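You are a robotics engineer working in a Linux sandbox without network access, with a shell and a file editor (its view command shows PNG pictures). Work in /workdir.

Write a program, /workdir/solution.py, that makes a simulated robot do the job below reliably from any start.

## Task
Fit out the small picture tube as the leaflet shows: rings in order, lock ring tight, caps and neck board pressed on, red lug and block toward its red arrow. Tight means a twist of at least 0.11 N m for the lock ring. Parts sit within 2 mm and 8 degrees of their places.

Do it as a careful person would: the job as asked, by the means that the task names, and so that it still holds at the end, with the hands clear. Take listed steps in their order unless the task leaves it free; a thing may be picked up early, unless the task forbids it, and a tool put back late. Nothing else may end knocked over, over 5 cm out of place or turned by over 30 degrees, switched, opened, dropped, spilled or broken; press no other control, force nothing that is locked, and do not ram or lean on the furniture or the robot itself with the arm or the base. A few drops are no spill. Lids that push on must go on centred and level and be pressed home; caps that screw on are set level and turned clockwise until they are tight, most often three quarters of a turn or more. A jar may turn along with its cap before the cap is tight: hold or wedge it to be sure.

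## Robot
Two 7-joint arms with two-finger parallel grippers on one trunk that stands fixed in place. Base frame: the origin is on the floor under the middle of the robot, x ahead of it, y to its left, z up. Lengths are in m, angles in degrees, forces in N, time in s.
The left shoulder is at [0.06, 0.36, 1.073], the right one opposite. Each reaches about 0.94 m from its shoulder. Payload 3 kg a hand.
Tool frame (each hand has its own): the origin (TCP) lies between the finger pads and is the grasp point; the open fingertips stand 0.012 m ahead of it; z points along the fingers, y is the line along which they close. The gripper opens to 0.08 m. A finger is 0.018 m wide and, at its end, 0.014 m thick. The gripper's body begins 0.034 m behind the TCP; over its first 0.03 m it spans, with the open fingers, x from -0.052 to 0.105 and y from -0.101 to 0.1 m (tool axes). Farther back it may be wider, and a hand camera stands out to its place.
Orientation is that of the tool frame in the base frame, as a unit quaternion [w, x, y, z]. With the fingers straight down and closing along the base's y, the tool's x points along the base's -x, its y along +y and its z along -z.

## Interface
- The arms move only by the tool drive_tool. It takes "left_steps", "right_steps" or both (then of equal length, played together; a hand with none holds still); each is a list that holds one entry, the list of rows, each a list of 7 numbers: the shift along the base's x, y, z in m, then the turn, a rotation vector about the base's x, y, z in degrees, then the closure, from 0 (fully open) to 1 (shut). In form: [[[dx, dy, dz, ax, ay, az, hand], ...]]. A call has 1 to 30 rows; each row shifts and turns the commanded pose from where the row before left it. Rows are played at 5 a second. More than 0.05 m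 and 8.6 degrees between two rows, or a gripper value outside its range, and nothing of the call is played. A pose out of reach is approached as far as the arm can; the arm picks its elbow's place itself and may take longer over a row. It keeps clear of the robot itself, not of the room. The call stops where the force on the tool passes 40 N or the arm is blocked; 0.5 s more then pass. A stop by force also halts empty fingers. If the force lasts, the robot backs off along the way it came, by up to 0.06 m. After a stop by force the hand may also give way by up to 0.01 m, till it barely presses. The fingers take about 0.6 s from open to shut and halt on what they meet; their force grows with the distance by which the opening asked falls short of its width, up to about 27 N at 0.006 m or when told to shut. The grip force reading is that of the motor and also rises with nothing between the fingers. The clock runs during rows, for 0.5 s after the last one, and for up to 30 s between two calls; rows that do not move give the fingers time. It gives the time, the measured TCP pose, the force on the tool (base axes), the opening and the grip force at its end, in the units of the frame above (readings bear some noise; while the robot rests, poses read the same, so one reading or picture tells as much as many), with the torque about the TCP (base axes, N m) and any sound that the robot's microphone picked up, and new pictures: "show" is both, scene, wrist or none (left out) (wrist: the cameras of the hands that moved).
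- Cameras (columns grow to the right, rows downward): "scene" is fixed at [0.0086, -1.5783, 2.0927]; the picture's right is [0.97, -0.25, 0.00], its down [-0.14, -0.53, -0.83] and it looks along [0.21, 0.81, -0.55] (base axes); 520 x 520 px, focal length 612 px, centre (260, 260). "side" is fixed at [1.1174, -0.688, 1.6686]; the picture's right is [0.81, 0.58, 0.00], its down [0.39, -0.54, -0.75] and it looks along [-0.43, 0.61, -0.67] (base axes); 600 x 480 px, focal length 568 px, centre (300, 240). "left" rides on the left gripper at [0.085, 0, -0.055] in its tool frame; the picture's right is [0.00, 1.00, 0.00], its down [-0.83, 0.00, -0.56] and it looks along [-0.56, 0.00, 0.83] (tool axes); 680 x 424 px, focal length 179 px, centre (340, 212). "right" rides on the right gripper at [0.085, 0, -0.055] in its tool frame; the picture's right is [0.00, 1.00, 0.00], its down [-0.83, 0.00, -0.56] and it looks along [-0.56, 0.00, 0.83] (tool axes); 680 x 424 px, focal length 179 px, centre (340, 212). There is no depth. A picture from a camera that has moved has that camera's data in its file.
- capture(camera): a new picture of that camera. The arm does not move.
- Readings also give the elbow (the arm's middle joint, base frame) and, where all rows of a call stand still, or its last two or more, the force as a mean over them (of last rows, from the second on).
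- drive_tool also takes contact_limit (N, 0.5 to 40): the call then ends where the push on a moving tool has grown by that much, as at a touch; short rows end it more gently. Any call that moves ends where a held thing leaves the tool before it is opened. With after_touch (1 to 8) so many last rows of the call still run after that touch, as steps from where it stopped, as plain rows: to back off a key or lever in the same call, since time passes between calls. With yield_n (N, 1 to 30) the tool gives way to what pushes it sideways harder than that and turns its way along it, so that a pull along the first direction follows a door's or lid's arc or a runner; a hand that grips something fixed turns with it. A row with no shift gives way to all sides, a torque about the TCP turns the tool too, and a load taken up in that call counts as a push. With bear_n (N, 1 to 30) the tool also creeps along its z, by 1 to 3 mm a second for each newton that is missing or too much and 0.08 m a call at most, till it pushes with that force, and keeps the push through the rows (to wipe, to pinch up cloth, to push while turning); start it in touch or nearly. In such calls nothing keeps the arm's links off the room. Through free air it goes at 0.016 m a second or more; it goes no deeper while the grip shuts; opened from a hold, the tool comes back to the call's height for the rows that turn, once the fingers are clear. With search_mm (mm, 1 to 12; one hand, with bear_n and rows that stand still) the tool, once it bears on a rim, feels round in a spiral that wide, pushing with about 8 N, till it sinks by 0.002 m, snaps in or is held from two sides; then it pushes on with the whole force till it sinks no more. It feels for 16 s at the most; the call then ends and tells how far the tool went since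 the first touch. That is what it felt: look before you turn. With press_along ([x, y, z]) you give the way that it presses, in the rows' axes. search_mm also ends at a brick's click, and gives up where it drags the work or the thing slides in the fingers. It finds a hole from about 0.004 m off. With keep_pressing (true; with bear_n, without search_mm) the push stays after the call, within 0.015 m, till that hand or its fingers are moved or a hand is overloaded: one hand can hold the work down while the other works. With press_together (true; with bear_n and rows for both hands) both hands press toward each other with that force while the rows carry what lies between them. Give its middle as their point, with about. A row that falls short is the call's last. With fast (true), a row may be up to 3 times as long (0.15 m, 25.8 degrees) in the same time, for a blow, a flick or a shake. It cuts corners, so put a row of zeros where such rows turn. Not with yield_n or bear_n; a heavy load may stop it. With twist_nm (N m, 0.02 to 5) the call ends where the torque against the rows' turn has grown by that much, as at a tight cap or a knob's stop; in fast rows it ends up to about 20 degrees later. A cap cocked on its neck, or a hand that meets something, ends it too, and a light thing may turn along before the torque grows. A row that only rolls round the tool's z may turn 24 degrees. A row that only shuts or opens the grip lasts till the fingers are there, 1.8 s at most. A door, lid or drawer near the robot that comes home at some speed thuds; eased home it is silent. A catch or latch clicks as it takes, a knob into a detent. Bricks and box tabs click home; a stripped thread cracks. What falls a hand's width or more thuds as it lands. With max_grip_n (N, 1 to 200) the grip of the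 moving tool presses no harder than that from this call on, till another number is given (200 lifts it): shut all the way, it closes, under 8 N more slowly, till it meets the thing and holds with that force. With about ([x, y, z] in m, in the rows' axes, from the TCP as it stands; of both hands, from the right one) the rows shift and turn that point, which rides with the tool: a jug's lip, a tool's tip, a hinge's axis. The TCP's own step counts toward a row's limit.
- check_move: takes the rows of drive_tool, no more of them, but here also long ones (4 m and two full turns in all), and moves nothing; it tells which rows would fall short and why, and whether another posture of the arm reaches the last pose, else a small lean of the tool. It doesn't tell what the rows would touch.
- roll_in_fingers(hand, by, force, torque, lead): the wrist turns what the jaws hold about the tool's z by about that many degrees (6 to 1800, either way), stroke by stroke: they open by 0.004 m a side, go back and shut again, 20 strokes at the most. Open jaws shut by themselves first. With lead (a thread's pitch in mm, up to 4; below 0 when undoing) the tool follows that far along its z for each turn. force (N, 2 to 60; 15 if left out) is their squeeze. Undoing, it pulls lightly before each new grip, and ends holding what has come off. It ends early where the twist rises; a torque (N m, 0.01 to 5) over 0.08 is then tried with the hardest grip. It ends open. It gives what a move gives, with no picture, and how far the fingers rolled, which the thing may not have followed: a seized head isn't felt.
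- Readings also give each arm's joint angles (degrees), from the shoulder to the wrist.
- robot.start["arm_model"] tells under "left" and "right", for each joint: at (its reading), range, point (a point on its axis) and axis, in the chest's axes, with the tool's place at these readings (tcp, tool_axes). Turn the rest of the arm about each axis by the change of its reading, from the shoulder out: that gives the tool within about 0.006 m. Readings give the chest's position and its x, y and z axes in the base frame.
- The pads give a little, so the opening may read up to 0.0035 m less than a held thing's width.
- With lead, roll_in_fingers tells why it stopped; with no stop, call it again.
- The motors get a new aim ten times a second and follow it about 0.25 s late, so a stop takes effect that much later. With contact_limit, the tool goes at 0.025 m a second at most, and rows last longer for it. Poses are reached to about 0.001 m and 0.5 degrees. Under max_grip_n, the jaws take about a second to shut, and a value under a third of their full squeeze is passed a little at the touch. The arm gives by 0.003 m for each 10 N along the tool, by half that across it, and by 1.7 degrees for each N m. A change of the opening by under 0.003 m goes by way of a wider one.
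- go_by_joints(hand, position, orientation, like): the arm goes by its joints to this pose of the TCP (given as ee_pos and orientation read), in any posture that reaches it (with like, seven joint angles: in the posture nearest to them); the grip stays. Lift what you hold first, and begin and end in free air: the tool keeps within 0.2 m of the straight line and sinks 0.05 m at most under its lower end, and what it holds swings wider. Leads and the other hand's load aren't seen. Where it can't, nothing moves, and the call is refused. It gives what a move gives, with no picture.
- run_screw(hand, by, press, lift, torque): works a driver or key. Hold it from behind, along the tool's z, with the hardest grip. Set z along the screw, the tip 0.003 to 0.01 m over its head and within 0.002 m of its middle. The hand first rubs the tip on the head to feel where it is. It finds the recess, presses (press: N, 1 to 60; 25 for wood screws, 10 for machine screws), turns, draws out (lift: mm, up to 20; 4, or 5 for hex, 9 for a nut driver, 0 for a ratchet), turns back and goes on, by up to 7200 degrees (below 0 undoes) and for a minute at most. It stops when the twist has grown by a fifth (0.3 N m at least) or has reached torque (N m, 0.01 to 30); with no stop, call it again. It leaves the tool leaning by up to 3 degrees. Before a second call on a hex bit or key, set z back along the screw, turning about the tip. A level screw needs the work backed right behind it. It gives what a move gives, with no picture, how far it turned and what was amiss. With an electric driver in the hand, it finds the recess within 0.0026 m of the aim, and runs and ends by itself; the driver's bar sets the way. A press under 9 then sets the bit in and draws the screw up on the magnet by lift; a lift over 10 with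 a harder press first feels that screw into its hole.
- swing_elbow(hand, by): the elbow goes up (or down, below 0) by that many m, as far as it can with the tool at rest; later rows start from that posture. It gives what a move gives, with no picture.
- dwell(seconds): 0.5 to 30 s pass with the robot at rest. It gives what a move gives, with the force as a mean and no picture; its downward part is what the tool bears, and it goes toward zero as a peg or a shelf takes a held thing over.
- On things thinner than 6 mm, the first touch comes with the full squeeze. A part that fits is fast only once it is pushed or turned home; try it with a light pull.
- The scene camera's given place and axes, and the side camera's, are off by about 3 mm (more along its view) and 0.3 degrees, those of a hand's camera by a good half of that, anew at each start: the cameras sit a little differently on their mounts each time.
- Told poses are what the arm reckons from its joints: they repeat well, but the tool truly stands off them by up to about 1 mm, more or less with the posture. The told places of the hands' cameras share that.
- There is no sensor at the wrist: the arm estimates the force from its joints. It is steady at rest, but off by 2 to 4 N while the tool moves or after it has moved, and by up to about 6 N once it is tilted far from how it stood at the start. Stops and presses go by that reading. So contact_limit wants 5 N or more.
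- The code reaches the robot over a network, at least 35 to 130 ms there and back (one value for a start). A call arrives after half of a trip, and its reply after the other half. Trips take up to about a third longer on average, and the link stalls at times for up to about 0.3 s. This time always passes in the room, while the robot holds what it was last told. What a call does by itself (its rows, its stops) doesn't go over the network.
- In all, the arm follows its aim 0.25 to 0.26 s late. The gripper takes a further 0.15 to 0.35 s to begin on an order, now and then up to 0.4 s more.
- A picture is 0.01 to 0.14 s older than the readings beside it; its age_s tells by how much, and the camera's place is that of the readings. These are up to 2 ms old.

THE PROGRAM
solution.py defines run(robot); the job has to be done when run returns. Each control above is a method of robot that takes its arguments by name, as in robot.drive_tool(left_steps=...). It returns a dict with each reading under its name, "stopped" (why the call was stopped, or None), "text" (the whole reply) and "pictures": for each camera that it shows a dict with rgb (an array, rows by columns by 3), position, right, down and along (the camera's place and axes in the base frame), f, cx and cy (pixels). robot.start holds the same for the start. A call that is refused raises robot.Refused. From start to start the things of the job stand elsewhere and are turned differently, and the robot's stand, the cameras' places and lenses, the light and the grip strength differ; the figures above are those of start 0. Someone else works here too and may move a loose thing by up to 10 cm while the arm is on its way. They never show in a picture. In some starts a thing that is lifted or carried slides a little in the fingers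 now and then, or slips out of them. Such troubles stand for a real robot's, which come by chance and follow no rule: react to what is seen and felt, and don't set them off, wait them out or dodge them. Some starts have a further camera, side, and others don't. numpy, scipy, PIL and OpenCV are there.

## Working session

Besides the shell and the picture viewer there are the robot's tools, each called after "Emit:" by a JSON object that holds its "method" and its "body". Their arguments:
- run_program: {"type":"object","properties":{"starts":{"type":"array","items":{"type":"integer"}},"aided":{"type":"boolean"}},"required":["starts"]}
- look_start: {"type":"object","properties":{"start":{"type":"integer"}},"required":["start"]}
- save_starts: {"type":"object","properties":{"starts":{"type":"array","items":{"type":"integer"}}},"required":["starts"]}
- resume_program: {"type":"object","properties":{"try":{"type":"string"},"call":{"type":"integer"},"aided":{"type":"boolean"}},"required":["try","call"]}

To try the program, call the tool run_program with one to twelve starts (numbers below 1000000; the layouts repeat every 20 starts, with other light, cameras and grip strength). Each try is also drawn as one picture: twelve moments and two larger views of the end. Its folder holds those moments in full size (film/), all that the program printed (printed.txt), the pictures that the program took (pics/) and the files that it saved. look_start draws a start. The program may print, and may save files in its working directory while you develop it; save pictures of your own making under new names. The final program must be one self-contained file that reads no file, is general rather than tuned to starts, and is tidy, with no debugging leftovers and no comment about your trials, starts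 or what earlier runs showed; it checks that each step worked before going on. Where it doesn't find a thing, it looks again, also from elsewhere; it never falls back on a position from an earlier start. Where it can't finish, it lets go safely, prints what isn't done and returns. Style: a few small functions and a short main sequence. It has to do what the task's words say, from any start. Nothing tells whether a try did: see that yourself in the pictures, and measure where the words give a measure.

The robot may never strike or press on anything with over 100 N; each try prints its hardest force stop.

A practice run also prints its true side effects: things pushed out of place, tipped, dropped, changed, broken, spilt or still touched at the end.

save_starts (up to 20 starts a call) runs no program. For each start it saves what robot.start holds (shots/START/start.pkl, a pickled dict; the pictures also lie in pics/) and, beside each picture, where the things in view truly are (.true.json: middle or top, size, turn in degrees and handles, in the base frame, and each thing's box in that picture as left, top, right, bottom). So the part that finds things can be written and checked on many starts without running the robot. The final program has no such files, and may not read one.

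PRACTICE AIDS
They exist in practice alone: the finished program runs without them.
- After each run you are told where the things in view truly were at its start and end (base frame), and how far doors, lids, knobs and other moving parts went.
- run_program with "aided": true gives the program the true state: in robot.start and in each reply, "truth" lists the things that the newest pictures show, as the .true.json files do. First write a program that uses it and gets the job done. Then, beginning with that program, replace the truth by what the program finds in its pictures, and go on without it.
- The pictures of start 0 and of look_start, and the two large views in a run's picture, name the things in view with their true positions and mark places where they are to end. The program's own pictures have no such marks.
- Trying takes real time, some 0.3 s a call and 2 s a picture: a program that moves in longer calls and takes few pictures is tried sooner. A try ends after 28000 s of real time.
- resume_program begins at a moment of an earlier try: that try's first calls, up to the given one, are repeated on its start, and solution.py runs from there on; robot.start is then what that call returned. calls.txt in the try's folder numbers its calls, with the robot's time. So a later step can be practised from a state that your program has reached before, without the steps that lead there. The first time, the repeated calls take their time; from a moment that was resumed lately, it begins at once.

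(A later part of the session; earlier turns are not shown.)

Emit:
{"method": "run_program", "body": {"starts": [80,81,84,87,89,91,92,93,95,96,97,99]}}

```text
start 80: the program ran to its end; ended at 1155 s after 698 calls; force stops 0; side effects: none; picture: runs/028_start80/film.png
truly, at the start (base frame, m): small picture tube middle [0.768, 0.097, 1.031], turned 9.0 degrees; degaussing coil middle [0.721, 0.412, 0.92], turned -90.0 degrees; small yoke middle [0.72, 0.454, 0.955], turned -90.0 degrees; magnet ring middle [0.745, -0.197, 0.919], turned -7.0 degrees; magnet ring middle [0.811, -0.127, 0.919], turned 2.0 degrees; spacer ring middle [0.679, -0.267, 0.919], turned -88.0 degrees; magnet ring middle [0.675, -0.131, 0.919], turned -7.0 degrees; magnet ring middle [0.747, -0.265, 0.919], turned 2.0 degrees; spacer ring middle [0.813, -0.195, 0.919], turned -88.0 degrees; magnet ring middle [0.743, -0.129, 0.919], turned -7.0 degrees; magnet ring middle [0.677, -0.199, 0.919], turned 2.0 degrees; push-on cap middle [0.632, -0.428, 0.908], turned 24.0 degrees; push-on cap middle [0.617, -0.088, 0.908], turned 73.0 degrees; push-on cap middle [0.598, -0.307, 0.908], turned 35.0 degrees; push-on cap middle [0.607, -0.388, 0.908], turned 90.0 degrees; lock ring middle [0.815, -0.263, 0.923], turned -88.0 degrees
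truly, at the end (base frame, m): small picture tube middle [0.742, 0.09, 1.031], turned 8.0 degrees; degaussing coil middle [0.741, 0.09, 0.972], turned 8.0 degrees; small yoke middle [0.743, 0.085, 1.069], turned 7.0 degrees; magnet ring middle [0.743, 0.09, 1.084], turned 49.0 degrees; magnet ring middle [0.743, 0.09, 1.081], turned 49.0 degrees; spacer ring middle [0.742, 0.09, 1.087], turned -41.0 degrees; magnet ring middle [0.743, 0.09, 1.093], turned -127.0 degrees; magnet ring middle [0.743, 0.09, 1.09], turned 33.0 degrees; spacer ring middle [0.743, 0.089, 1.096], turned -58.0 degrees; magnet ring middle [0.743, 0.09, 1.102], turned 53.0 degrees; magnet ring middle [0.743, 0.09, 1.099], turned 8.0 degrees; push-on cap middle [0.637, -0.02, 0.977], turned 152.0 degrees; push-on cap middle [0.848, 0.2, 0.977], turned 95.0 degrees; push-on cap middle [0.612, 0.168, 0.977], turned 43.0 degrees; push-on cap middle [0.873, 0.011, 0.977], turned -163.0 degrees; lock ring middle [0.743, 0.09, 1.109], turned -82.0 degrees
All done.

start 81: the program ran to its end; ended at 1285 s after 762 calls; force stops 0; side effects: none; picture: runs/028_start81/film.png
truly, at the start (base frame, m): small picture tube middle [0.778, 0.219, 1.031], turned 3.0 degrees; degaussing coil middle [0.729, 0.566, 0.92], turned -92.0 degrees; small yoke middle [0.729, 0.608, 0.955], turned -92.0 degrees; magnet ring middle [0.751, -0.041, 0.919], turned -11.0 degrees; magnet ring middle [0.822, 0.025, 0.919], turned -2.0 degrees; spacer ring middle [0.681, -0.106, 0.919], turned -92.0 degrees; magnet ring middle [0.686, 0.029, 0.919], turned -11.0 degrees; magnet ring middle [0.749, -0.109, 0.919], turned -2.0 degrees; spacer ring middle [0.819, -0.043, 0.919], turned -92.0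 degrees; magnet ring middle [0.754, 0.027, 0.919], turned -11.0 degrees; magnet ring middle [0.683, -0.038, 0.919], turned -2.0 degrees; push-on cap middle [0.598, -0.021, 0.908], turned -30.0 degrees; push-on cap middle [0.748, -0.284, 0.908], turned 98.0 degrees; push-on cap middle [0.625, -0.159, 0.908], turned 99.0 degrees; push-on cap middle [0.83, -0.271, 0.908], turned 120.0 degrees; lock ring middle [0.817, -0.111, 0.923], turned -92.0 degrees
truly, at the end (base frame, m): small picture tube middle [0.777, 0.22, 1.031], turned 3.0 degrees; degaussing coil middle [0.777, 0.221, 0.972], turned -177.0 degrees; small yoke middle [0.778, 0.215, 1.069], turned 3.0 degrees; magnet ring middle [0.778, 0.22, 1.081], turned -38.0 degrees; magnet ring middle [0.778, 0.219, 1.084], turned -29.0 degrees; spacer ring middle [0.777, 0.219, 1.087], turned -124.0 degrees; magnet ring middle [0.777, 0.219, 1.09], turned -37.0 degrees; magnet ring middle [0.777, 0.219, 1.093], turned 24.0 degrees; spacer ring middle [0.777, 0.219, 1.096], turned -67.0 degrees; magnet ring middle [0.777, 0.219, 1.102], turned -45.0 degrees; magnet ring middle [0.777, 0.219, 1.099], turned 17.0 degrees; push-on cap middle [0.901, 0.131, 0.977], turned -12.0 degrees; push-on cap middle [0.663, 0.119, 0.977], turned -130.0 degrees; push-on cap middle [0.891, 0.321, 0.977], turned -37.0 degrees; push-on cap middle [0.654, 0.309, 0.977], turned -139.0 degrees; lock ring middle [0.777, 0.22, 1.109], turned -92.0 degrees
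All done.

start 84: the program ran to its end; ended at 1130 s after 701 calls; force stops 0; side effects: none; picture: runs/028_start84/film.png
truly, at the start (base frame, m): small picture tube middle [0.739, 0.229, 1.031], turned -96.0 degrees; degaussing coil middle [0.673, 0.572, 0.92], turned -93.0 degrees; small yoke middle [0.674, 0.614, 0.955], turned -93.0 degrees; magnet ring middle [0.664, -0.048, 0.919], turned -11.0 degrees; magnet ring middle [0.734, 0.017, 0.919], turned -2.0 degrees; spacer ring middle [0.593, -0.113, 0.919], turned -92.0 degrees; magnet ring middle [0.598, 0.023, 0.919], turned -11.0 degrees; magnet ring middle [0.661, -0.116, 0.919], turned -2.0 degrees; spacer ring middle [0.732, -0.051, 0.919], turned -92.0 degrees; magnet ring middle [0.666, 0.02, 0.919], turned -11.0 degrees; magnet ring middle [0.596, -0.045, 0.919], turned -2.0 degrees; push-on cap middle [0.736, -0.288, 0.908], turned -73.0 degrees; push-on cap middle [0.623, -0.272, 0.908], turned -154.0 degrees; push-on cap middle [0.724, -0.247, 0.908], turned -126.0 degrees; push-on cap middle [0.696, -0.208, 0.916], turned 72.0 degrees; lock ring middle [0.729, -0.119, 0.923], turned -92.0 degrees
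truly, at the end (base frame, m): small picture tube middle [0.739, 0.229, 1.031], turned -95.0 degrees; degaussing coil middle [0.74, 0.229, 0.972], turned -95.0 degrees; small yoke middle [0.734, 0.23, 1.069], turned -94.0 degrees; magnet ring middle [0.739, 0.229, 1.081], turned -29.0 degrees; magnet ring middle [0.739, 0.229, 1.084], turned -12.0 degrees; spacer ring middle [0.739, 0.229, 1.087], turned -102.0 degrees; magnet ring middle [0.739, 0.229, 1.09], turned -12.0 degrees; magnet ring middle [0.739, 0.229, 1.093], turned -12.0 degrees; spacer ring middle [0.739, 0.229, 1.096], turned -120.0 degrees; magnet ring middle [0.739, 0.229, 1.102], turned -30.0 degrees; magnet ring middle [0.739, 0.229, 1.099], turned 25.0 degrees; push-on cap middle [0.635, 0.118, 0.977], turned 57.0 degrees; push-on cap middle [0.655, 0.356, 0.977], turned -121.0 degrees; push-on cap middle [0.824, 0.103, 0.977], turned -40.0 degrees; push-on cap middle [0.844, 0.34, 0.977], turned 88.0 degrees; lock ring middle [0.739, 0.229, 1.109], turned -83.0 degrees
All done.

start 87: the program ran to its end; ended at 2816 s after 1889 calls; force stops 0; side effects: none; picture: runs/028_start87/film.png
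truly, at the start (base frame, m): small picture tube middle [0.687, 0.253, 1.031], turned 174.0 degrees; degaussing coil middle [0.624, 0.631, 0.92], turned -96.0 degrees; small yoke middle [0.627, 0.673, 0.955], turned -96.0 degrees; magnet ring middle [0.63, -0.003, 0.919], turned -9.0 degrees; magnet ring middle [0.698, 0.065, 0.919], turned 0.0 degrees; spacer ring middle [0.562, -0.071, 0.919], turned -90.0 degrees; magnet ring middle [0.562, 0.065, 0.919], turned -9.0 degrees; magnet ring middle [0.63, -0.071, 0.919], turned 0.0 degrees; spacer ring middle [0.698, -0.003, 0.919], turned -90.0 degrees; magnet ring middle [0.63, 0.065, 0.919], turned -9.0 degrees; magnet ring middle [0.562, -0.003, 0.919], turned 0.0 degrees; push-on cap middle [0.502, -0.149, 0.908], turned -153.0 degrees; push-on cap middle [0.754, -0.013, 0.908], turned -93.0 degrees; push-on cap middle [0.665, -0.182, 0.908], turned -54.0 degrees; push-on cap middle [0.752, -0.177, 0.908], turned 45.0 degrees; lock ring middle [0.698, -0.071, 0.923], turned -90.0 degrees
truly, at the end (base frame, m): small picture tube middle [0.653, 0.256, 1.031], turned 174.0 degrees; degaussing coil middle [0.653, 0.256, 0.972], turned 174.0 degrees; small yoke middle [0.654, 0.261, 1.069], turned 173.0 degrees; magnet ring middle [0.653, 0.256, 1.084], turned 133.0 degrees; magnet ring middle [0.653, 0.256, 1.081], turned -31.0 degrees; spacer ring middle [0.653, 0.256, 1.087], turned -103.0 degrees; magnet ring middle [0.653, 0.256, 1.09], turned -38.0 degrees; magnet ring middle [0.653, 0.256, 1.093], turned 31.0 degrees; spacer ring middle [0.653, 0.256, 1.096], turned -127.0 degrees; magnet ring middle [0.653, 0.256, 1.102], turned -25.0 degrees; magnet ring middle [0.653, 0.256, 1.099], turned 30.0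 degrees; push-on cap middle [0.545, 0.363, 0.977], turned -47.0 degrees; push-on cap middle [0.761, 0.149, 0.977], turned 78.0 degrees; push-on cap middle [0.525, 0.175, 0.977], turned 64.0 degrees; push-on cap middle [0.782, 0.338, 0.977], turned -69.0 degrees; lock ring middle [0.653, 0.256, 1.109], turned -88.0 degrees
Trouble with the neck board: it slipped out of the fingers.
Trouble with the neck board: the part doesn't stay where it was seen.
Trouble with the neck board: the part doesn't stay where it was seen.
Trouble with the neck board: the part doesn't stay where it was seen.
Trouble with the neck board: the part doesn't stay where it was seen.
Not done: the neck board.

start 89: the program ran to its end; ended at 1187 s after 728 calls; force stops 0; side effects: none; picture: runs/028_start89/film.png
truly, at the start (base frame, m): small picture tube middle [0.773, 0.219, 1.031], turned -89.0 degrees; degaussing coil middle [0.668, 0.539, 0.92], turned -97.0 degrees; small yoke middle [0.672, 0.581, 0.955], turned -97.0 degrees; magnet ring middle [0.695, -0.051, 0.919], turned -11.0 degrees; magnet ring middle [0.765, 0.015, 0.919], turned -2.0 degrees; spacer ring middle [0.625, -0.116, 0.919], turned -92.0 degrees; magnet ring middle [0.629, 0.02, 0.919], turned -11.0 degrees; magnet ring middle [0.693, -0.119, 0.919], turned -2.0 degrees; spacer ring middle [0.763, -0.053, 0.919], turned -92.0 degrees; magnet ring middle [0.697, 0.017, 0.919], turned -11.0 degrees; magnet ring middle [0.627, -0.048, 0.919], turned -2.0 degrees; push-on cap middle [0.65, -0.283, 0.908], turned -151.0 degrees; push-on cap middle [0.559, -0.11, 0.908], turned 154.0 degrees; push-on cap middle [0.706, -0.276, 0.908], turned -72.0 degrees; push-on cap middle [0.551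, -0.25, 0.908], turned -152.0 degrees; lock ring middle [0.761, -0.121, 0.923], turned -92.0 degrees
truly, at the end (base frame, m): small picture tube middle [0.774, 0.222, 1.031], turned -89.0 degrees; degaussing coil middle [0.774, 0.222, 0.972], turned -89.0 degrees; small yoke middle [0.769, 0.222, 1.069], turned -90.0 degrees; magnet ring middle [0.774, 0.221, 1.081], turned -30.0 degrees; magnet ring middle [0.773, 0.222, 1.084], turned -16.0 degrees; spacer ring middle [0.774, 0.222, 1.087], turned -106.0 degrees; magnet ring middle [0.774, 0.221, 1.09], turned -27.0 degrees; magnet ring middle [0.774, 0.222, 1.093], turned -10.0 degrees; spacer ring middle [0.774, 0.221, 1.096], turned -55.0 degrees; magnet ring middle [0.774, 0.221, 1.102], turned -11.0 degrees; magnet ring middle [0.774, 0.221, 1.099], turned 26.0 degrees; push-on cap middle [0.676, 0.338, 0.977], turned 134.0 degrees; push-on cap middle [0.866, 0.342, 0.977], turned -169.0 degrees; push-on cap middle [0.681, 0.101, 0.977], turned 43.0 degrees; push-on cap middle [0.871, 0.105, 0.977], turned -114.0 degrees; lock ring middle [0.774, 0.222, 1.109], turned -81.0 degrees
All done.

start 91: the program ran to its end; ended at 1120 s after 706 calls; force stops 0; side effects: none; picture: runs/028_start91/film.png
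truly, at the start (base frame, m): small picture tube middle [0.693, 0.187, 1.031], turned 87.0 degrees; degaussing coil middle [0.676, 0.489, 0.92], turned -92.0 degrees; small yoke middle [0.676, 0.531, 0.955], turned -92.0 degrees; magnet ring middle [0.717, -0.083, 0.919], turned -9.0 degrees; magnet ring middle [0.786, -0.015, 0.919], turned 0.0 degrees; spacer ring middle [0.649, -0.151, 0.919], turned -90.0 degrees; magnet ring middle [0.65, -0.015, 0.919], turned -9.0 degrees; magnet ring middle [0.717, -0.151, 0.919], turned 0.0 degrees; spacer ring middle [0.785, -0.083, 0.919], turned -90.0 degrees; magnet ring middle [0.718, -0.015, 0.919], turned -9.0 degrees; magnet ring middle [0.649, -0.083, 0.919], turned 0.0 degrees; push-on cap middle [0.718, -0.335, 0.908], turned -168.0 degrees; push-on cap middle [0.649, -0.296, 0.908], turned -89.0 degrees; push-on cap middle [0.529, -0.152, 0.908], turned -166.0 degrees; push-on cap middle [0.785, -0.325, 0.908], turned -22.0 degrees; lock ring middle [0.785, -0.151, 0.923], turned -90.0 degrees
truly, at the end (base frame, m): small picture tube middle [0.697, 0.192, 1.031], turned 86.0 degrees; degaussing coil middle [0.697, 0.192, 0.972], turned -94.0 degrees; small yoke middle [0.702, 0.192, 1.069], turned 85.0 degrees; magnet ring middle [0.697, 0.192, 1.081], turned -30.0 degrees; magnet ring middle [0.697, 0.192, 1.084], turned -30.0 degrees; spacer ring middle [0.697, 0.193, 1.087], turned -110.0 degrees; magnet ring middle [0.697, 0.193, 1.09], turned -34.0 degrees; magnet ring middle [0.697, 0.192, 1.093], turned 31.0 degrees; spacer ring middle [0.697, 0.192, 1.096], turned -60.0 degrees; magnet ring middle [0.697, 0.193, 1.102], turned -37.0 degrees; magnet ring middle [0.697, 0.192, 1.099], turned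 29.0 degrees; push-on cap middle [0.594, 0.079, 0.977], turned -36.0 degrees; push-on cap middle [0.609, 0.317, 0.977], turned -3.0 degrees; push-on cap middle [0.799, 0.305, 0.977], turned -133.0 degrees; push-on cap middle [0.784, 0.068, 0.977], turned 110.0 degrees; lock ring middle [0.697, 0.192, 1.109], turned -104.0 degrees
All done.

start 92: the program ran to its end; ended at 1089 s after 667 calls; force stops 0; side effects: none; picture: runs/028_start92/film.png
truly, at the start (base frame, m): small picture tube middle [0.684, 0.231, 1.031], turned -8.0 degrees; degaussing coil middle [0.621, 0.531, 0.92], turned -85.0 degrees; small yoke middle [0.616, 0.573, 0.955], turned -85.0 degrees; magnet ring middle [0.656, -0.036, 0.919], turned -12.0 degrees; magnet ring middle [0.727, 0.029, 0.919], turned -3.0 degrees; spacer ring middle [0.584, -0.101, 0.919], turned -93.0 degrees; magnet ring middle [0.591, 0.035, 0.919], turned -12.0 degrees; magnet ring middle [0.652, -0.104, 0.919], turned -3.0 degrees; spacer ring middle [0.724, -0.039, 0.919], turned -93.0 degrees; magnet ring middle [0.659, 0.032, 0.919], turned -12.0 degrees; magnet ring middle [0.588, -0.033, 0.919], turned -3.0 degrees; push-on cap middle [0.594, -0.24, 0.908], turned -36.0 degrees; push-on cap middle [0.492, -0.086, 0.908], turned -14.0 degrees; push-on cap middle [0.735, -0.254, 0.908], turned 51.0 degrees; push-on cap middle [0.506, 0.011, 0.908], turned -139.0 degrees; lock ring middle [0.72, -0.107, 0.923], turned -93.0 degrees
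truly, at the end (base frame, m): small picture tube middle [0.68, 0.228, 1.031], turned -8.0 degrees; degaussing coil middle [0.68, 0.228, 0.972], turned -8.0 degrees; small yoke middle [0.68, 0.223, 1.069], turned -8.0 degrees; magnet ring middle [0.68, 0.228, 1.081], turned -34.0 degrees; magnet ring middle [0.68, 0.228, 1.084], turned -34.0 degrees; spacer ring middle [0.68, 0.228, 1.087], turned -113.0 degrees; magnet ring middle [0.68, 0.228, 1.09], turned -35.0 degrees; magnet ring middle [0.68, 0.227, 1.093], turned -19.0 degrees; spacer ring middle [0.68, 0.228, 1.096], turned -126.0 degrees; magnet ring middle [0.68, 0.228, 1.102], turned -20.0 degrees; magnet ring middle [0.68, 0.228, 1.099], turned 26.0 degrees; push-on cap middle [0.575, 0.338, 0.977], turned 92.0 degrees; push-on cap middle [0.786, 0.118, 0.977], turned 31.0 degrees; push-on cap middle [0.55, 0.149, 0.977], turned 140.0 degrees; push-on cap middle [0.811, 0.306, 0.977], turned -155.0 degrees; lock ring middle [0.68, 0.228, 1.109], turned -89.0 degrees
All done.

start 93: the program ran to its end; ended at 1659 s after 1016 calls; force stops 0; side effects: none; picture: runs/028_start93/film.png
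truly, at the start (base frame, m): small picture tube middle [0.571, 0.164, 1.031], turned -87.0 degrees; degaussing coil middle [0.565, 0.525, 0.92], turned -87.0 degrees; small yoke middle [0.562, 0.567, 0.955], turned -87.0 degrees; magnet ring middle [0.58, -0.103, 0.919], turned -9.0 degrees; magnet ring middle [0.648, -0.035, 0.919], turned 0.0 degrees; spacer ring middle [0.512, -0.171, 0.919], turned -90.0 degrees; magnet ring middle [0.512, -0.035, 0.919], turned -9.0 degrees; magnet ring middle [0.58, -0.171, 0.919], turned 0.0 degrees; spacer ring middle [0.648, -0.103, 0.919], turned -90.0 degrees; magnet ring middle [0.58, -0.035, 0.919], turned -9.0 degrees; magnet ring middle [0.512, -0.103, 0.919], turned 0.0 degrees; push-on cap middle [0.438, -0.234, 0.908], turned 147.0 degrees; push-on cap middle [0.458, -0.121, 0.908], turned -156.0 degrees; push-on cap middle [0.708, -0.179, 0.908], turned 95.0 degrees; push-on cap middle [0.705, -0.271, 0.908], turned 110.0 degrees; lock ring middle [0.648, -0.171, 0.923], turned -90.0 degrees
truly, at the end (base frame, m): small picture tube middle [0.568, 0.161, 1.031], turned -87.0 degrees; degaussing coil middle [0.568, 0.161, 0.972], turned -87.0 degrees; small yoke middle [0.563, 0.161, 1.069], turned -83.0 degrees; magnet ring middle [0.569, 0.161, 1.081], turned 74.0 degrees; magnet ring middle [0.568, 0.161, 1.084], turned -39.0 degrees; spacer ring middle [0.568, 0.161, 1.087], turned -50.0 degrees; magnet ring middle [0.568, 0.161, 1.09], turned -44.0 degrees; magnet ring middle [0.568, 0.161, 1.093], turned 58.0 degrees; spacer ring middle [0.568, 0.161, 1.096], turned -133.0 degrees; magnet ring middle [0.568, 0.161, 1.102], turned -128.0 degrees; magnet ring middle [0.568, 0.162, 1.099], turned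 25.0 degrees; push-on cap middle [0.656, 0.286, 0.977], turned 60.0 degrees; push-on cap middle [0.67, 0.048, 0.977], turned -41.0 degrees; push-on cap middle [0.467, 0.275, 0.977], turned -139.0 degrees; push-on cap middle [0.48, 0.037, 0.977], turned 44.0 degrees; lock ring middle [0.568, 0.162, 1.109], turned -93.0 degrees
All done.

start 95: the program ran to its end; ended at 658 s after 410 calls; force stops 4, the hardest at 50 N; side effects: none; picture: runs/028_start95/film.png
truly, at the start (base frame, m): small picture tube middle [0.706, 0.133, 1.031], turned -90.0 degrees; degaussing coil middle [0.685, 0.437, 0.92], turned -90.0 degrees; small yoke middle [0.684, 0.479, 0.955], turned -90.0 degrees; magnet ring middle [0.68, -0.153, 0.919], turned -9.0 degrees; magnet ring middle [0.748, -0.085, 0.919], turned 0.0 degrees; spacer ring middle [0.612, -0.221, 0.919], turned -90.0 degrees; magnet ring middle [0.612, -0.085, 0.919], turned -9.0 degrees; magnet ring middle [0.68, -0.221, 0.919], turned 0.0 degrees; spacer ring middle [0.748, -0.153, 0.919], turned -90.0 degrees; magnet ring middle [0.68, -0.085, 0.919], turned -9.0 degrees; magnet ring middle [0.612, -0.153, 0.919], turned 0.0 degrees; push-on cap middle [0.664, -0.364, 0.908], turned -48.0 degrees; push-on cap middle [0.661, -0.326, 0.908], turned 83.0 degrees; push-on cap middle [0.625, -0.353, 0.908], turned -24.0 degrees; push-on cap middle [0.707, -0.029, 0.908], turned 101.0 degrees; lock ring middle [0.748, -0.221, 0.923], turned -90.0 degrees
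truly, at the end (base frame, m): small picture tube middle [0.704, 0.133, 1.031], turned -89.0 degrees; degaussing coil middle [0.705, 0.133, 0.972], turned -89.0 degrees; small yoke middle [0.699, 0.133, 1.069], turned -90.0 degrees; magnet ring middle [0.704, 0.134, 1.081], turned 63.0 degrees; magnet ring middle [0.704, 0.133, 1.084], turned -20.0 degrees; spacer ring middle [0.846, 0.009, 0.901], turned 110.0 degrees; magnet ring middle [0.612, -0.085, 0.919], turned -9.0 degrees; magnet ring middle [0.68, -0.221, 0.919], turned 0.0 degrees; spacer ring middle [0.748, -0.153, 0.919], turned -90.0 degrees; magnet ring middle [0.68, -0.085, 0.919], turned -9.0 degrees; magnet ring middle [0.612, -0.153, 0.919], turned 0.0 degrees; push-on cap middle [0.607, 0.25, 0.977], turned 67.0 degrees; push-on cap middle [0.802, 0.016, 0.977], turned -151.0 degrees; push-on cap middle [0.612, 0.012, 0.977], turned 59.0 degrees; push-on cap middle [0.797, 0.254, 0.977], turned 48.0 degrees; lock ring middle [0.748, -0.221, 0.923], turned -90.0 degrees
Trouble with a cap: the fingers came down on something.
Trouble with a grey ring: it slipped out of the fingers.
Trouble with a grey ring: the hand met something.
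Trouble with a grey ring: the hand met something.
Trouble with a grey ring: the hand met something.
Trouble with a grey ring: the hand met something.
Not done: a grey ring, a green ring, a green ring, a grey ring, a blue ring, a blue ring, a black ring, tightening the lock ring, turning the lug to the arrow, the neck board.

start 96: the program ran to its end; ended at 876 s after 523 calls; force stops 0; side effects: none; picture: runs/028_start96/film.png
truly, at the start (base frame, m): small picture tube middle [0.766, 0.13, 1.031], turned -83.0 degrees; degaussing coil middle [0.731, 0.473, 0.92], turned -90.0 degrees; small yoke middle [0.73, 0.515, 0.955], turned -90.0 degrees; magnet ring middle [0.73, -0.153, 0.919], turned -9.0 degrees; magnet ring middle [0.798, -0.085, 0.919], turned 0.0 degrees; spacer ring middle [0.662, -0.221, 0.919], turned -90.0 degrees; magnet ring middle [0.662, -0.085, 0.919], turned -9.0 degrees; magnet ring middle [0.73, -0.221, 0.919], turned 0.0 degrees; spacer ring middle [0.798, -0.153, 0.919], turned -90.0 degrees; magnet ring middle [0.73, -0.085, 0.919], turned -9.0 degrees; magnet ring middle [0.662, -0.153, 0.919], turned 0.0 degrees; push-on cap middle [0.815, -0.383, 0.908], turned -29.0 degrees; push-on cap middle [0.762, -0.364, 0.908], turned 163.0 degrees; push-on cap middle [0.706, -0.374, 0.908], turned -60.0 degrees; push-on cap middle [0.733, -0.331, 0.908], turned -15.0 degrees; lock ring middle [0.798, -0.221, 0.923], turned -90.0 degrees
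truly, at the end (base frame, m): small picture tube middle [0.767, 0.129, 1.031], turned -82.0 degrees; degaussing coil middle [0.766, 0.129, 0.972], turned -82.0 degrees; small yoke middle [0.73, 0.515, 0.955], turned -90.0 degrees; magnet ring middle [0.73, -0.153, 0.919], turned -9.0 degrees; magnet ring middle [0.798, -0.085, 0.919], turned 0.0 degrees; spacer ring middle [0.662, -0.221, 0.919], turned -90.0 degrees; magnet ring middle [0.662, -0.085, 0.919], turned -9.0 degrees; magnet ring middle [0.73, -0.221, 0.919], turned 0.0 degrees; spacer ring middle [0.798, -0.153, 0.919], turned -90.0 degrees; magnet ring middle [0.73, -0.085, 0.919], turned -9.0 degrees; magnet ring middle [0.662, -0.153, 0.919], turned 0.0 degrees; push-on cap middle [0.688, -0.002, 0.977], turned 98.0 degrees; push-on cap middle [0.657, 0.234, 0.977], turned -115.0 degrees; push-on cap middle [0.876, 0.023, 0.977], turned 44.0 degrees; push-on cap middle [0.69, -0.268, 0.916], turned -42.0 degrees; lock ring middle [0.798, -0.221, 0.923], turned -90.0 degrees
Trouble with a cap: it slipped out of the fingers.
Trouble with a cap: a pose was out of reach.
Trouble with a cap: a pose was out of reach.
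Trouble with a cap: a pose was out of reach.
Trouble with a cap: it slipped out of the fingers.
Not done: a cap, the yoke, a purple ring, a purple ring, a grey ring, a green ring, a green ring, a grey ring, a blue ring, a blue ring, a black ring, tightening the lock ring, turning the lug to the arrow, the neck board.

start 97: the program ran to its end; ended at 1515 s after 977 calls; force stops 0; side effects: none; picture: runs/028_start97/film.png
truly, at the start (base frame, m): small picture tube middle [0.678, 0.24, 1.031], turned -180.0 degrees; degaussing coil middle [0.624, 0.52, 0.92], turned -85.0 degrees; small yoke middle [0.619, 0.562, 0.955], turned -85.0 degrees; magnet ring middle [0.636, -0.047, 0.919], turned -11.0 degrees; magnet ring middle [0.706, 0.018, 0.919], turned -2.0 degrees; spacer ring middle [0.566, -0.113, 0.919], turned -92.0 degrees; magnet ring middle [0.57, 0.023, 0.919], turned -11.0 degrees; magnet ring middle [0.634, -0.115, 0.919], turned -2.0 degrees; spacer ring middle [0.704, -0.05, 0.919], turned -92.0 degrees; magnet ring middle [0.638, 0.021, 0.919], turned -11.0 degrees; magnet ring middle [0.568, -0.045, 0.919], turned -2.0 degrees; push-on cap middle [0.499, -0.076, 0.908], turned -41.0 degrees; push-on cap middle [0.633, -0.162, 0.916], turned -125.0 degrees; push-on cap middle [0.602, -0.223, 0.908], turned 3.0 degrees; push-on cap middle [0.71, -0.226, 0.908], turned 178.0 degrees; lock ring middle [0.702, -0.118, 0.923], turned -92.0 degrees
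truly, at the end (base frame, m): small picture tube middle [0.677, 0.239, 1.031], turned -180.0 degrees; degaussing coil middle [0.676, 0.239, 0.972], turned 0.0 degrees; small yoke middle [0.677, 0.244, 1.069], turned 180.0 degrees; magnet ring middle [0.677, 0.24, 1.081], turned -16.0 degrees; magnet ring middle [0.677, 0.24, 1.084], turned -29.0 degrees; spacer ring middle [0.677, 0.24, 1.087], turned -96.0 degrees; magnet ring middle [0.677, 0.239, 1.09], turned -22.0 degrees; magnet ring middle [0.677, 0.239, 1.093], turned -8.0 degrees; spacer ring middle [0.677, 0.239, 1.096], turned -115.0 degrees; magnet ring middle [0.677, 0.239, 1.102], turned -25.0 degrees; magnet ring middle [0.677, 0.239, 1.099], turned 36.0 degrees; push-on cap middle [0.796, 0.145, 0.977], turned -24.0 degrees; push-on cap middle [0.558, 0.144, 0.977], turned -36.0 degrees; push-on cap middle [0.558, 0.334, 0.977], turned -59.0 degrees; push-on cap middle [0.796, 0.335, 0.977], turned 110.0 degrees; lock ring middle [0.677, 0.239, 1.109], turned -77.0 degrees
Trouble with a cap: it slipped out of the fingers.
Trouble with a cap: the cap didn't snap on.
All done.

start 99: the program ran to its end; ended at 1147 s after 703 calls; force stops 0; side effects: none; picture: runs/028_start99/film.png
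truly, at the start (base frame, m): small picture tube middle [0.75, 0.118, 1.031], turned -96.0 degrees; degaussing coil middle [0.662, 0.451, 0.92], turned -86.0 degrees; small yoke middle [0.658, 0.493, 0.955], turned -86.0 degrees; magnet ring middle [0.68, -0.153, 0.919], turned -9.0 degrees; magnet ring middle [0.748, -0.085, 0.919], turned 0.0 degrees; spacer ring middle [0.612, -0.221, 0.919], turned -90.0 degrees; magnet ring middle [0.612, -0.085, 0.919], turned -9.0 degrees; magnet ring middle [0.68, -0.221, 0.919], turned 0.0 degrees; spacer ring middle [0.748, -0.153, 0.919], turned -90.0 degrees; magnet ring middle [0.68, -0.085, 0.919], turned -9.0 degrees; magnet ring middle [0.612, -0.153, 0.919], turned 0.0 degrees; push-on cap middle [0.733, -0.391, 0.908], turned -106.0 degrees; push-on cap middle [0.787, -0.273, 0.916], turned 139.0 degrees; push-on cap middle [0.584, -0.355, 0.908], turned 75.0 degrees; push-on cap middle [0.547, -0.014, 0.908], turned -177.0 degrees; lock ring middle [0.748, -0.221, 0.923], turned -90.0 degrees
truly, at the end (base frame, m): small picture tube middle [0.75, 0.119, 1.031], turned -96.0 degrees; degaussing coil middle [0.749, 0.119, 0.972], turned -95.0 degrees; small yoke middle [0.744, 0.12, 1.069], turned -95.0 degrees; magnet ring middle [0.749, 0.119, 1.081], turned 66.0 degrees; magnet ring middle [0.749, 0.119, 1.084], turned -24.0 degrees; spacer ring middle [0.749, 0.12, 1.087], turned -56.0 degrees; magnet ring middle [0.749, 0.12, 1.09], turned -48.0 degrees; magnet ring middle [0.749, 0.119, 1.093], turned 18.0 degrees; spacer ring middle [0.749, 0.119, 1.096], turned -73.0 degrees; magnet ring middle [0.749, 0.12, 1.102], turned -44.0 degrees; magnet ring middle [0.749, 0.119, 1.099], turned 17.0 degrees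; push-on cap middle [0.643, 0.01, 0.977], turned 18.0 degrees; push-on cap middle [0.832, -0.008, 0.977], turned 156.0 degrees; push-on cap middle [0.667, 0.247, 0.977], turned 160.0 degrees; push-on cap middle [0.856, 0.229, 0.977], turned -146.0 degrees; lock ring middle [0.749, 0.12, 1.109], turned -68.0 degrees
All done.
```

```bash
cd /workdir && wc -l src/*.py && cat src/a_head.py src/b_see.py
```

```text
  106 src/a_head.py
  105 src/b_see.py
  149 src/c_models.py
  229 src/d_hand.py
  129 src/e_plan.py
  313 src/f_job.py
  388 src/g_steps.py
   35 src/h_main.py
 1454 total
"""Fits out the small picture tube: coil, caps, yoke, rings, lock ring and neck board.

A part's pose is (x, y, z, yaw, pitch), with z at its underside. The tool's pose has the
same form; at a pitch below 0 the camera leads and looks down past the fingers.
"""
import itertools
from contextlib import suppress
from functools import partial
from types import SimpleNamespace

import cv2
import numpy as np
from scipy.spatial.transform import Rotation

TABLE, BOARD = 0.900, 0.908
NECK_TOP, SLEEVE_TOP, COLLAR_TOP = 1.162, 1.117, 1.080
COIL_SEAT, CAP_SEAT, YOKE_SEAT = 0.960, 0.968, 1.022
RING_REST, PEG_TOP, OVER_NECK = 0.918, 0.922, NECK_TOP + 0.012
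LOCK_REST, LOCK_GRIP, LUG_TOP, LUG_RADIUS = 1.110, 1.1125, 1.033, 0.055
FREE_THREAD = 1000  # degrees that the lock ring turns before it nears the stack
POSTS = np.array([(x, y, 0) for x in (-0.119, 0.119) for y in (-0.095, 0.095)])
RING_ORDER = ["purple", "purple", "grey", "green", "green", "grey", "blue", "blue", "black"]


class Trouble(Exception):
    """A step did not work out."""


# ---------------------------------------------------------------- geometry

def wrap(angle, period=360):
    return (angle + period / 2) % period - period / 2


def heading(vector):
    return np.degrees(np.arctan2(vector[..., 1], vector[..., 0]))


def apart(one, other):
    return np.linalg.norm(one[:2] - other[:2])


def unit(vectors):
    return vectors / np.linalg.norm(vectors, axis=-1, keepdims=True)


def turned(pose):
    """Rotation matrices of poses."""
    yaw, pitch = np.radians(pose[..., 3]), np.radians(pose[..., 4])
    c, s, cp, sp = np.cos(yaw), np.sin(yaw), np.cos(pitch), np.sin(pitch)
    rows = [[c * cp, -s, -c * sp], [s * cp, c, -s * sp], [sp, 0 * c, cp]]
    return np.moveaxis(np.array(rows), (0, 1), (-2, -1))


def placed(points, pose):
    """Points of a part in the base frame."""
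    pose = np.asarray(pose, float)
    return np.atleast_2d(points) @ np.swapaxes(turned(pose), -1, -2) + pose[..., None, :3]


def on_tool(points, pose):
    """Points of the tool frame in the base frame."""
    return placed(np.multiply(points, (-1, 1, -1)), pose)


def circle(radius, z, n=24, x=0, y=0):
    a = np.linspace(0, 2 * np.pi, n, endpoint=False)
    return np.c_[x + radius * np.cos(a), y + radius * np.sin(a), np.full(n, z)]


def frame(half_x, half_y, z, n=7, share=0.7):
    """Points along the four sides of a rectangle, short of its corners."""
    t = np.linspace(-share, share, n)
    return np.array([(u * half_x, v * half_y, z) for s in (-1, 1) for a in t for u, v in ((a, s), (s, a))])


def lattice(*axes):
    return np.stack(np.meshgrid(*axes, indexing="ij"), -1).reshape(-1, len(axes))


def moved(pose, shift=(0, 0, 0), up=0.0, yaw=0.0):
    return pose + np.array([shift[0], shift[1], shift[2] + up, yaw, 0])


def level(pose):
    return pose * (1, 1, 1, 1, 0)


def backed(poses, distance, up=0.0):
    """Poses shifted along their yaw, which takes a tool away from its camera's side."""
    return moved(poses, up=up) + distance * turned(level(poses))[..., 0] @ np.eye(3, 5)


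def combined(parts, hold):
    """Tool poses that hold level parts at the given poses; hold is the tool's pose in the part's frame."""
    parts = np.asarray(parts, float)
    return np.concatenate([placed(hold[:3], parts)[..., 0, :], parts[..., 3:] + hold[3:]], -1)


def all_round(pose, step=15):
    return np.array([moved(pose, yaw=yaw) for yaw in np.arange(0, 360, step)])


def seen_from(part, tool):
    """The hold that the tool has on the part."""
    return np.r_[(tool - part)[:3] @ turned(part), (tool - part)[3:]]


# ---------------------------------------------------------------- seeing

HUES = {  # log(red / green), log(blue / green); then their spreads
    "purple": ((0.35, 0.45), (0.17, 0.22)), "blue": ((-0.28, 0.42), (0.22, 0.22)),
    "green": ((-0.42, -0.40), (0.24, 0.22)), "orange": ((0.62, -0.78), (0.20, 0.28)),
    "red": ((0.85, -0.12), (0.28, 0.18)),
}


def ramp(value, low, high):
    return np.clip((value - low) / (high - low), 0, 1)


def colour_maps(rgb):
    """How well each pixel matches each colour. Shades of grey are told by their surroundings."""
    def tone(image):
        red, green, blue = np.log(image + 7.0).transpose(2, 0, 1)
        return np.dstack([red - green, blue - green]), (red + green + blue) / 3
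    (hue, light), (hue_around, light_around) = tone(rgb), tone(cv2.medianBlur(np.uint8(rgb), 51))
    maps = {name: np.exp(-0.5 * (((hue - mean) / spread) ** 2).sum(2)) for name, (mean, spread) in HUES.items()}
    cooler, aside = ((hue - hue_around) @ way for way in ((-0.45, 0.89), (0.89, 0.45)))
    pale = ramp(cooler, 0.02, 0.12) * ramp(cooler, 0.6, 0.4) * np.exp(-50 * aside ** 2)
    maps["grey"] = pale * ramp(light - light_around, -0.8, -0.4)
    maps["white"] = ramp(light - light_around, 0.1, 0.45)
    maps["black"] = ramp(light - light_around, -0.3, -0.9)
    coolness = hue[..., 1] - hue[..., 0]
    maps["dark"] = ramp(light - np.median(light[:260, 150:530]), 0, -0.5)
    maps["cool"] = ramp(coolness - np.percentile(coolness[:260, 150:530], 30), 0.05, 0.3)
    return {name: np.float32(image) for name, image in maps.items()}


class View:
    """A picture of a hand camera that can be read at points in space, except behind the hand's own parts."""

    def __init__(self, picture, place, own_parts=()):
        self.place = place
        self.axes = np.array([picture[k] for k in ("right", "down", "along")])
        self.f, self.centre = picture["f"], np.array([picture["cx"], picture["cy"]]) - 0.5
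        self.rgb = cv2.GaussianBlur(np.float32(picture["rgb"]), (0, 0), 0.7)
        self.maps = colour_maps(self.rgb)
        for corners in own_parts:
            outline = cv2.convexHull(np.int32(self.pixels(corners)))
            cv2.fillConvexPoly(self.rgb, outline, [np.nan] * 3)
            for image in self.maps.values():
                cv2.fillConvexPoly(image, outline, 0)

    def pixels(self, points):
        local = np.float32((points - self.place) @ self.axes.T)
        return np.float32(self.centre + self.f * local[..., :2] / np.maximum(local[..., 2:], 1e-3))

    def read(self, image, points):
        return cv2.remap(image, self.pixels(points), None, cv2.INTER_LINEAR, borderMode=cv2.BORDER_REPLICATE)

    def on_plane(self, point, height):
        """Where the line of sight through the point is at that height."""
        return self.place + (point - self.place) * (height - self.place[2]) / (point[2] - self.place[2])


def colour_score(views, cues):
    """How well a part matches at poses; a cue is a colour, points that have it and points that lack it."""
    def share(colour, points, poses):
        return np.mean([view.read(view.maps[colour], placed(points, poses)).mean(1) for view in views], 0)
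    return lambda poses: np.exp(np.mean([np.log(np.maximum(share(colour, has, poses) - share(colour, lacks, poses), 0.02))
                                         for colour, has, lacks in cues], 0))


def contrast(view, inner, outer):
    a, b = view.read(view.rgb, inner), view.read(view.rgb, outer)
    return np.nan_to_num(np.tanh(2 * np.linalg.norm(a - b, axis=2) / (a + b + 50).mean(2))).mean(1)


def edge_score(views, edges):
    """How much contrast there is across the (inner, outer) point pairs of a part at poses."""
    inner, outer = (np.vstack(side) for side in zip(*edges))
    return lambda poses: np.mean([contrast(view, placed(inner, poses), placed(outer, poses)) for view in views], 0)


def search(score, pose, span, step):
    """The best pose within span of the given one, and its score."""
    span, step = np.array(span, float), np.array(step, float)
    for _ in range(6):
        grid = pose + lattice(*[d * np.arange(-round(s / d), round(s / d) + 1) for s, d in zip(span, step)])
        scores = np.concatenate([score(part) for part in np.array_split(grid, len(grid) // 4000 + 1)])
        pose, span, step = grid[scores.argmax()], step * (span > 0), step / 2
    return pose, scores.max()


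def rim(radius, z, width=0.0007, **where):
    return circle(radius - width, z, **where), circle(radius + width, z, **where)


def near_rim(radius, z, n):
    """The half of a rim that faces along x."""
    return [points[points[:, 0] > 0.0001] for points in rim(radius, z, n=n)]


def flanks(radius, low, high, n, width=0.0007):
    """The two sides of an upright cylinder that is seen from along x."""
    return [lattice([0], (-r, r), np.linspace(low, high, n)) for r in (radius - width, radius + width)]


def border(half_x, half_y, z, width=0.0015, **how):
    return frame(half_x - width, half_y - width, z, **how), frame(half_x + width, half_y + width, z, **how)
```

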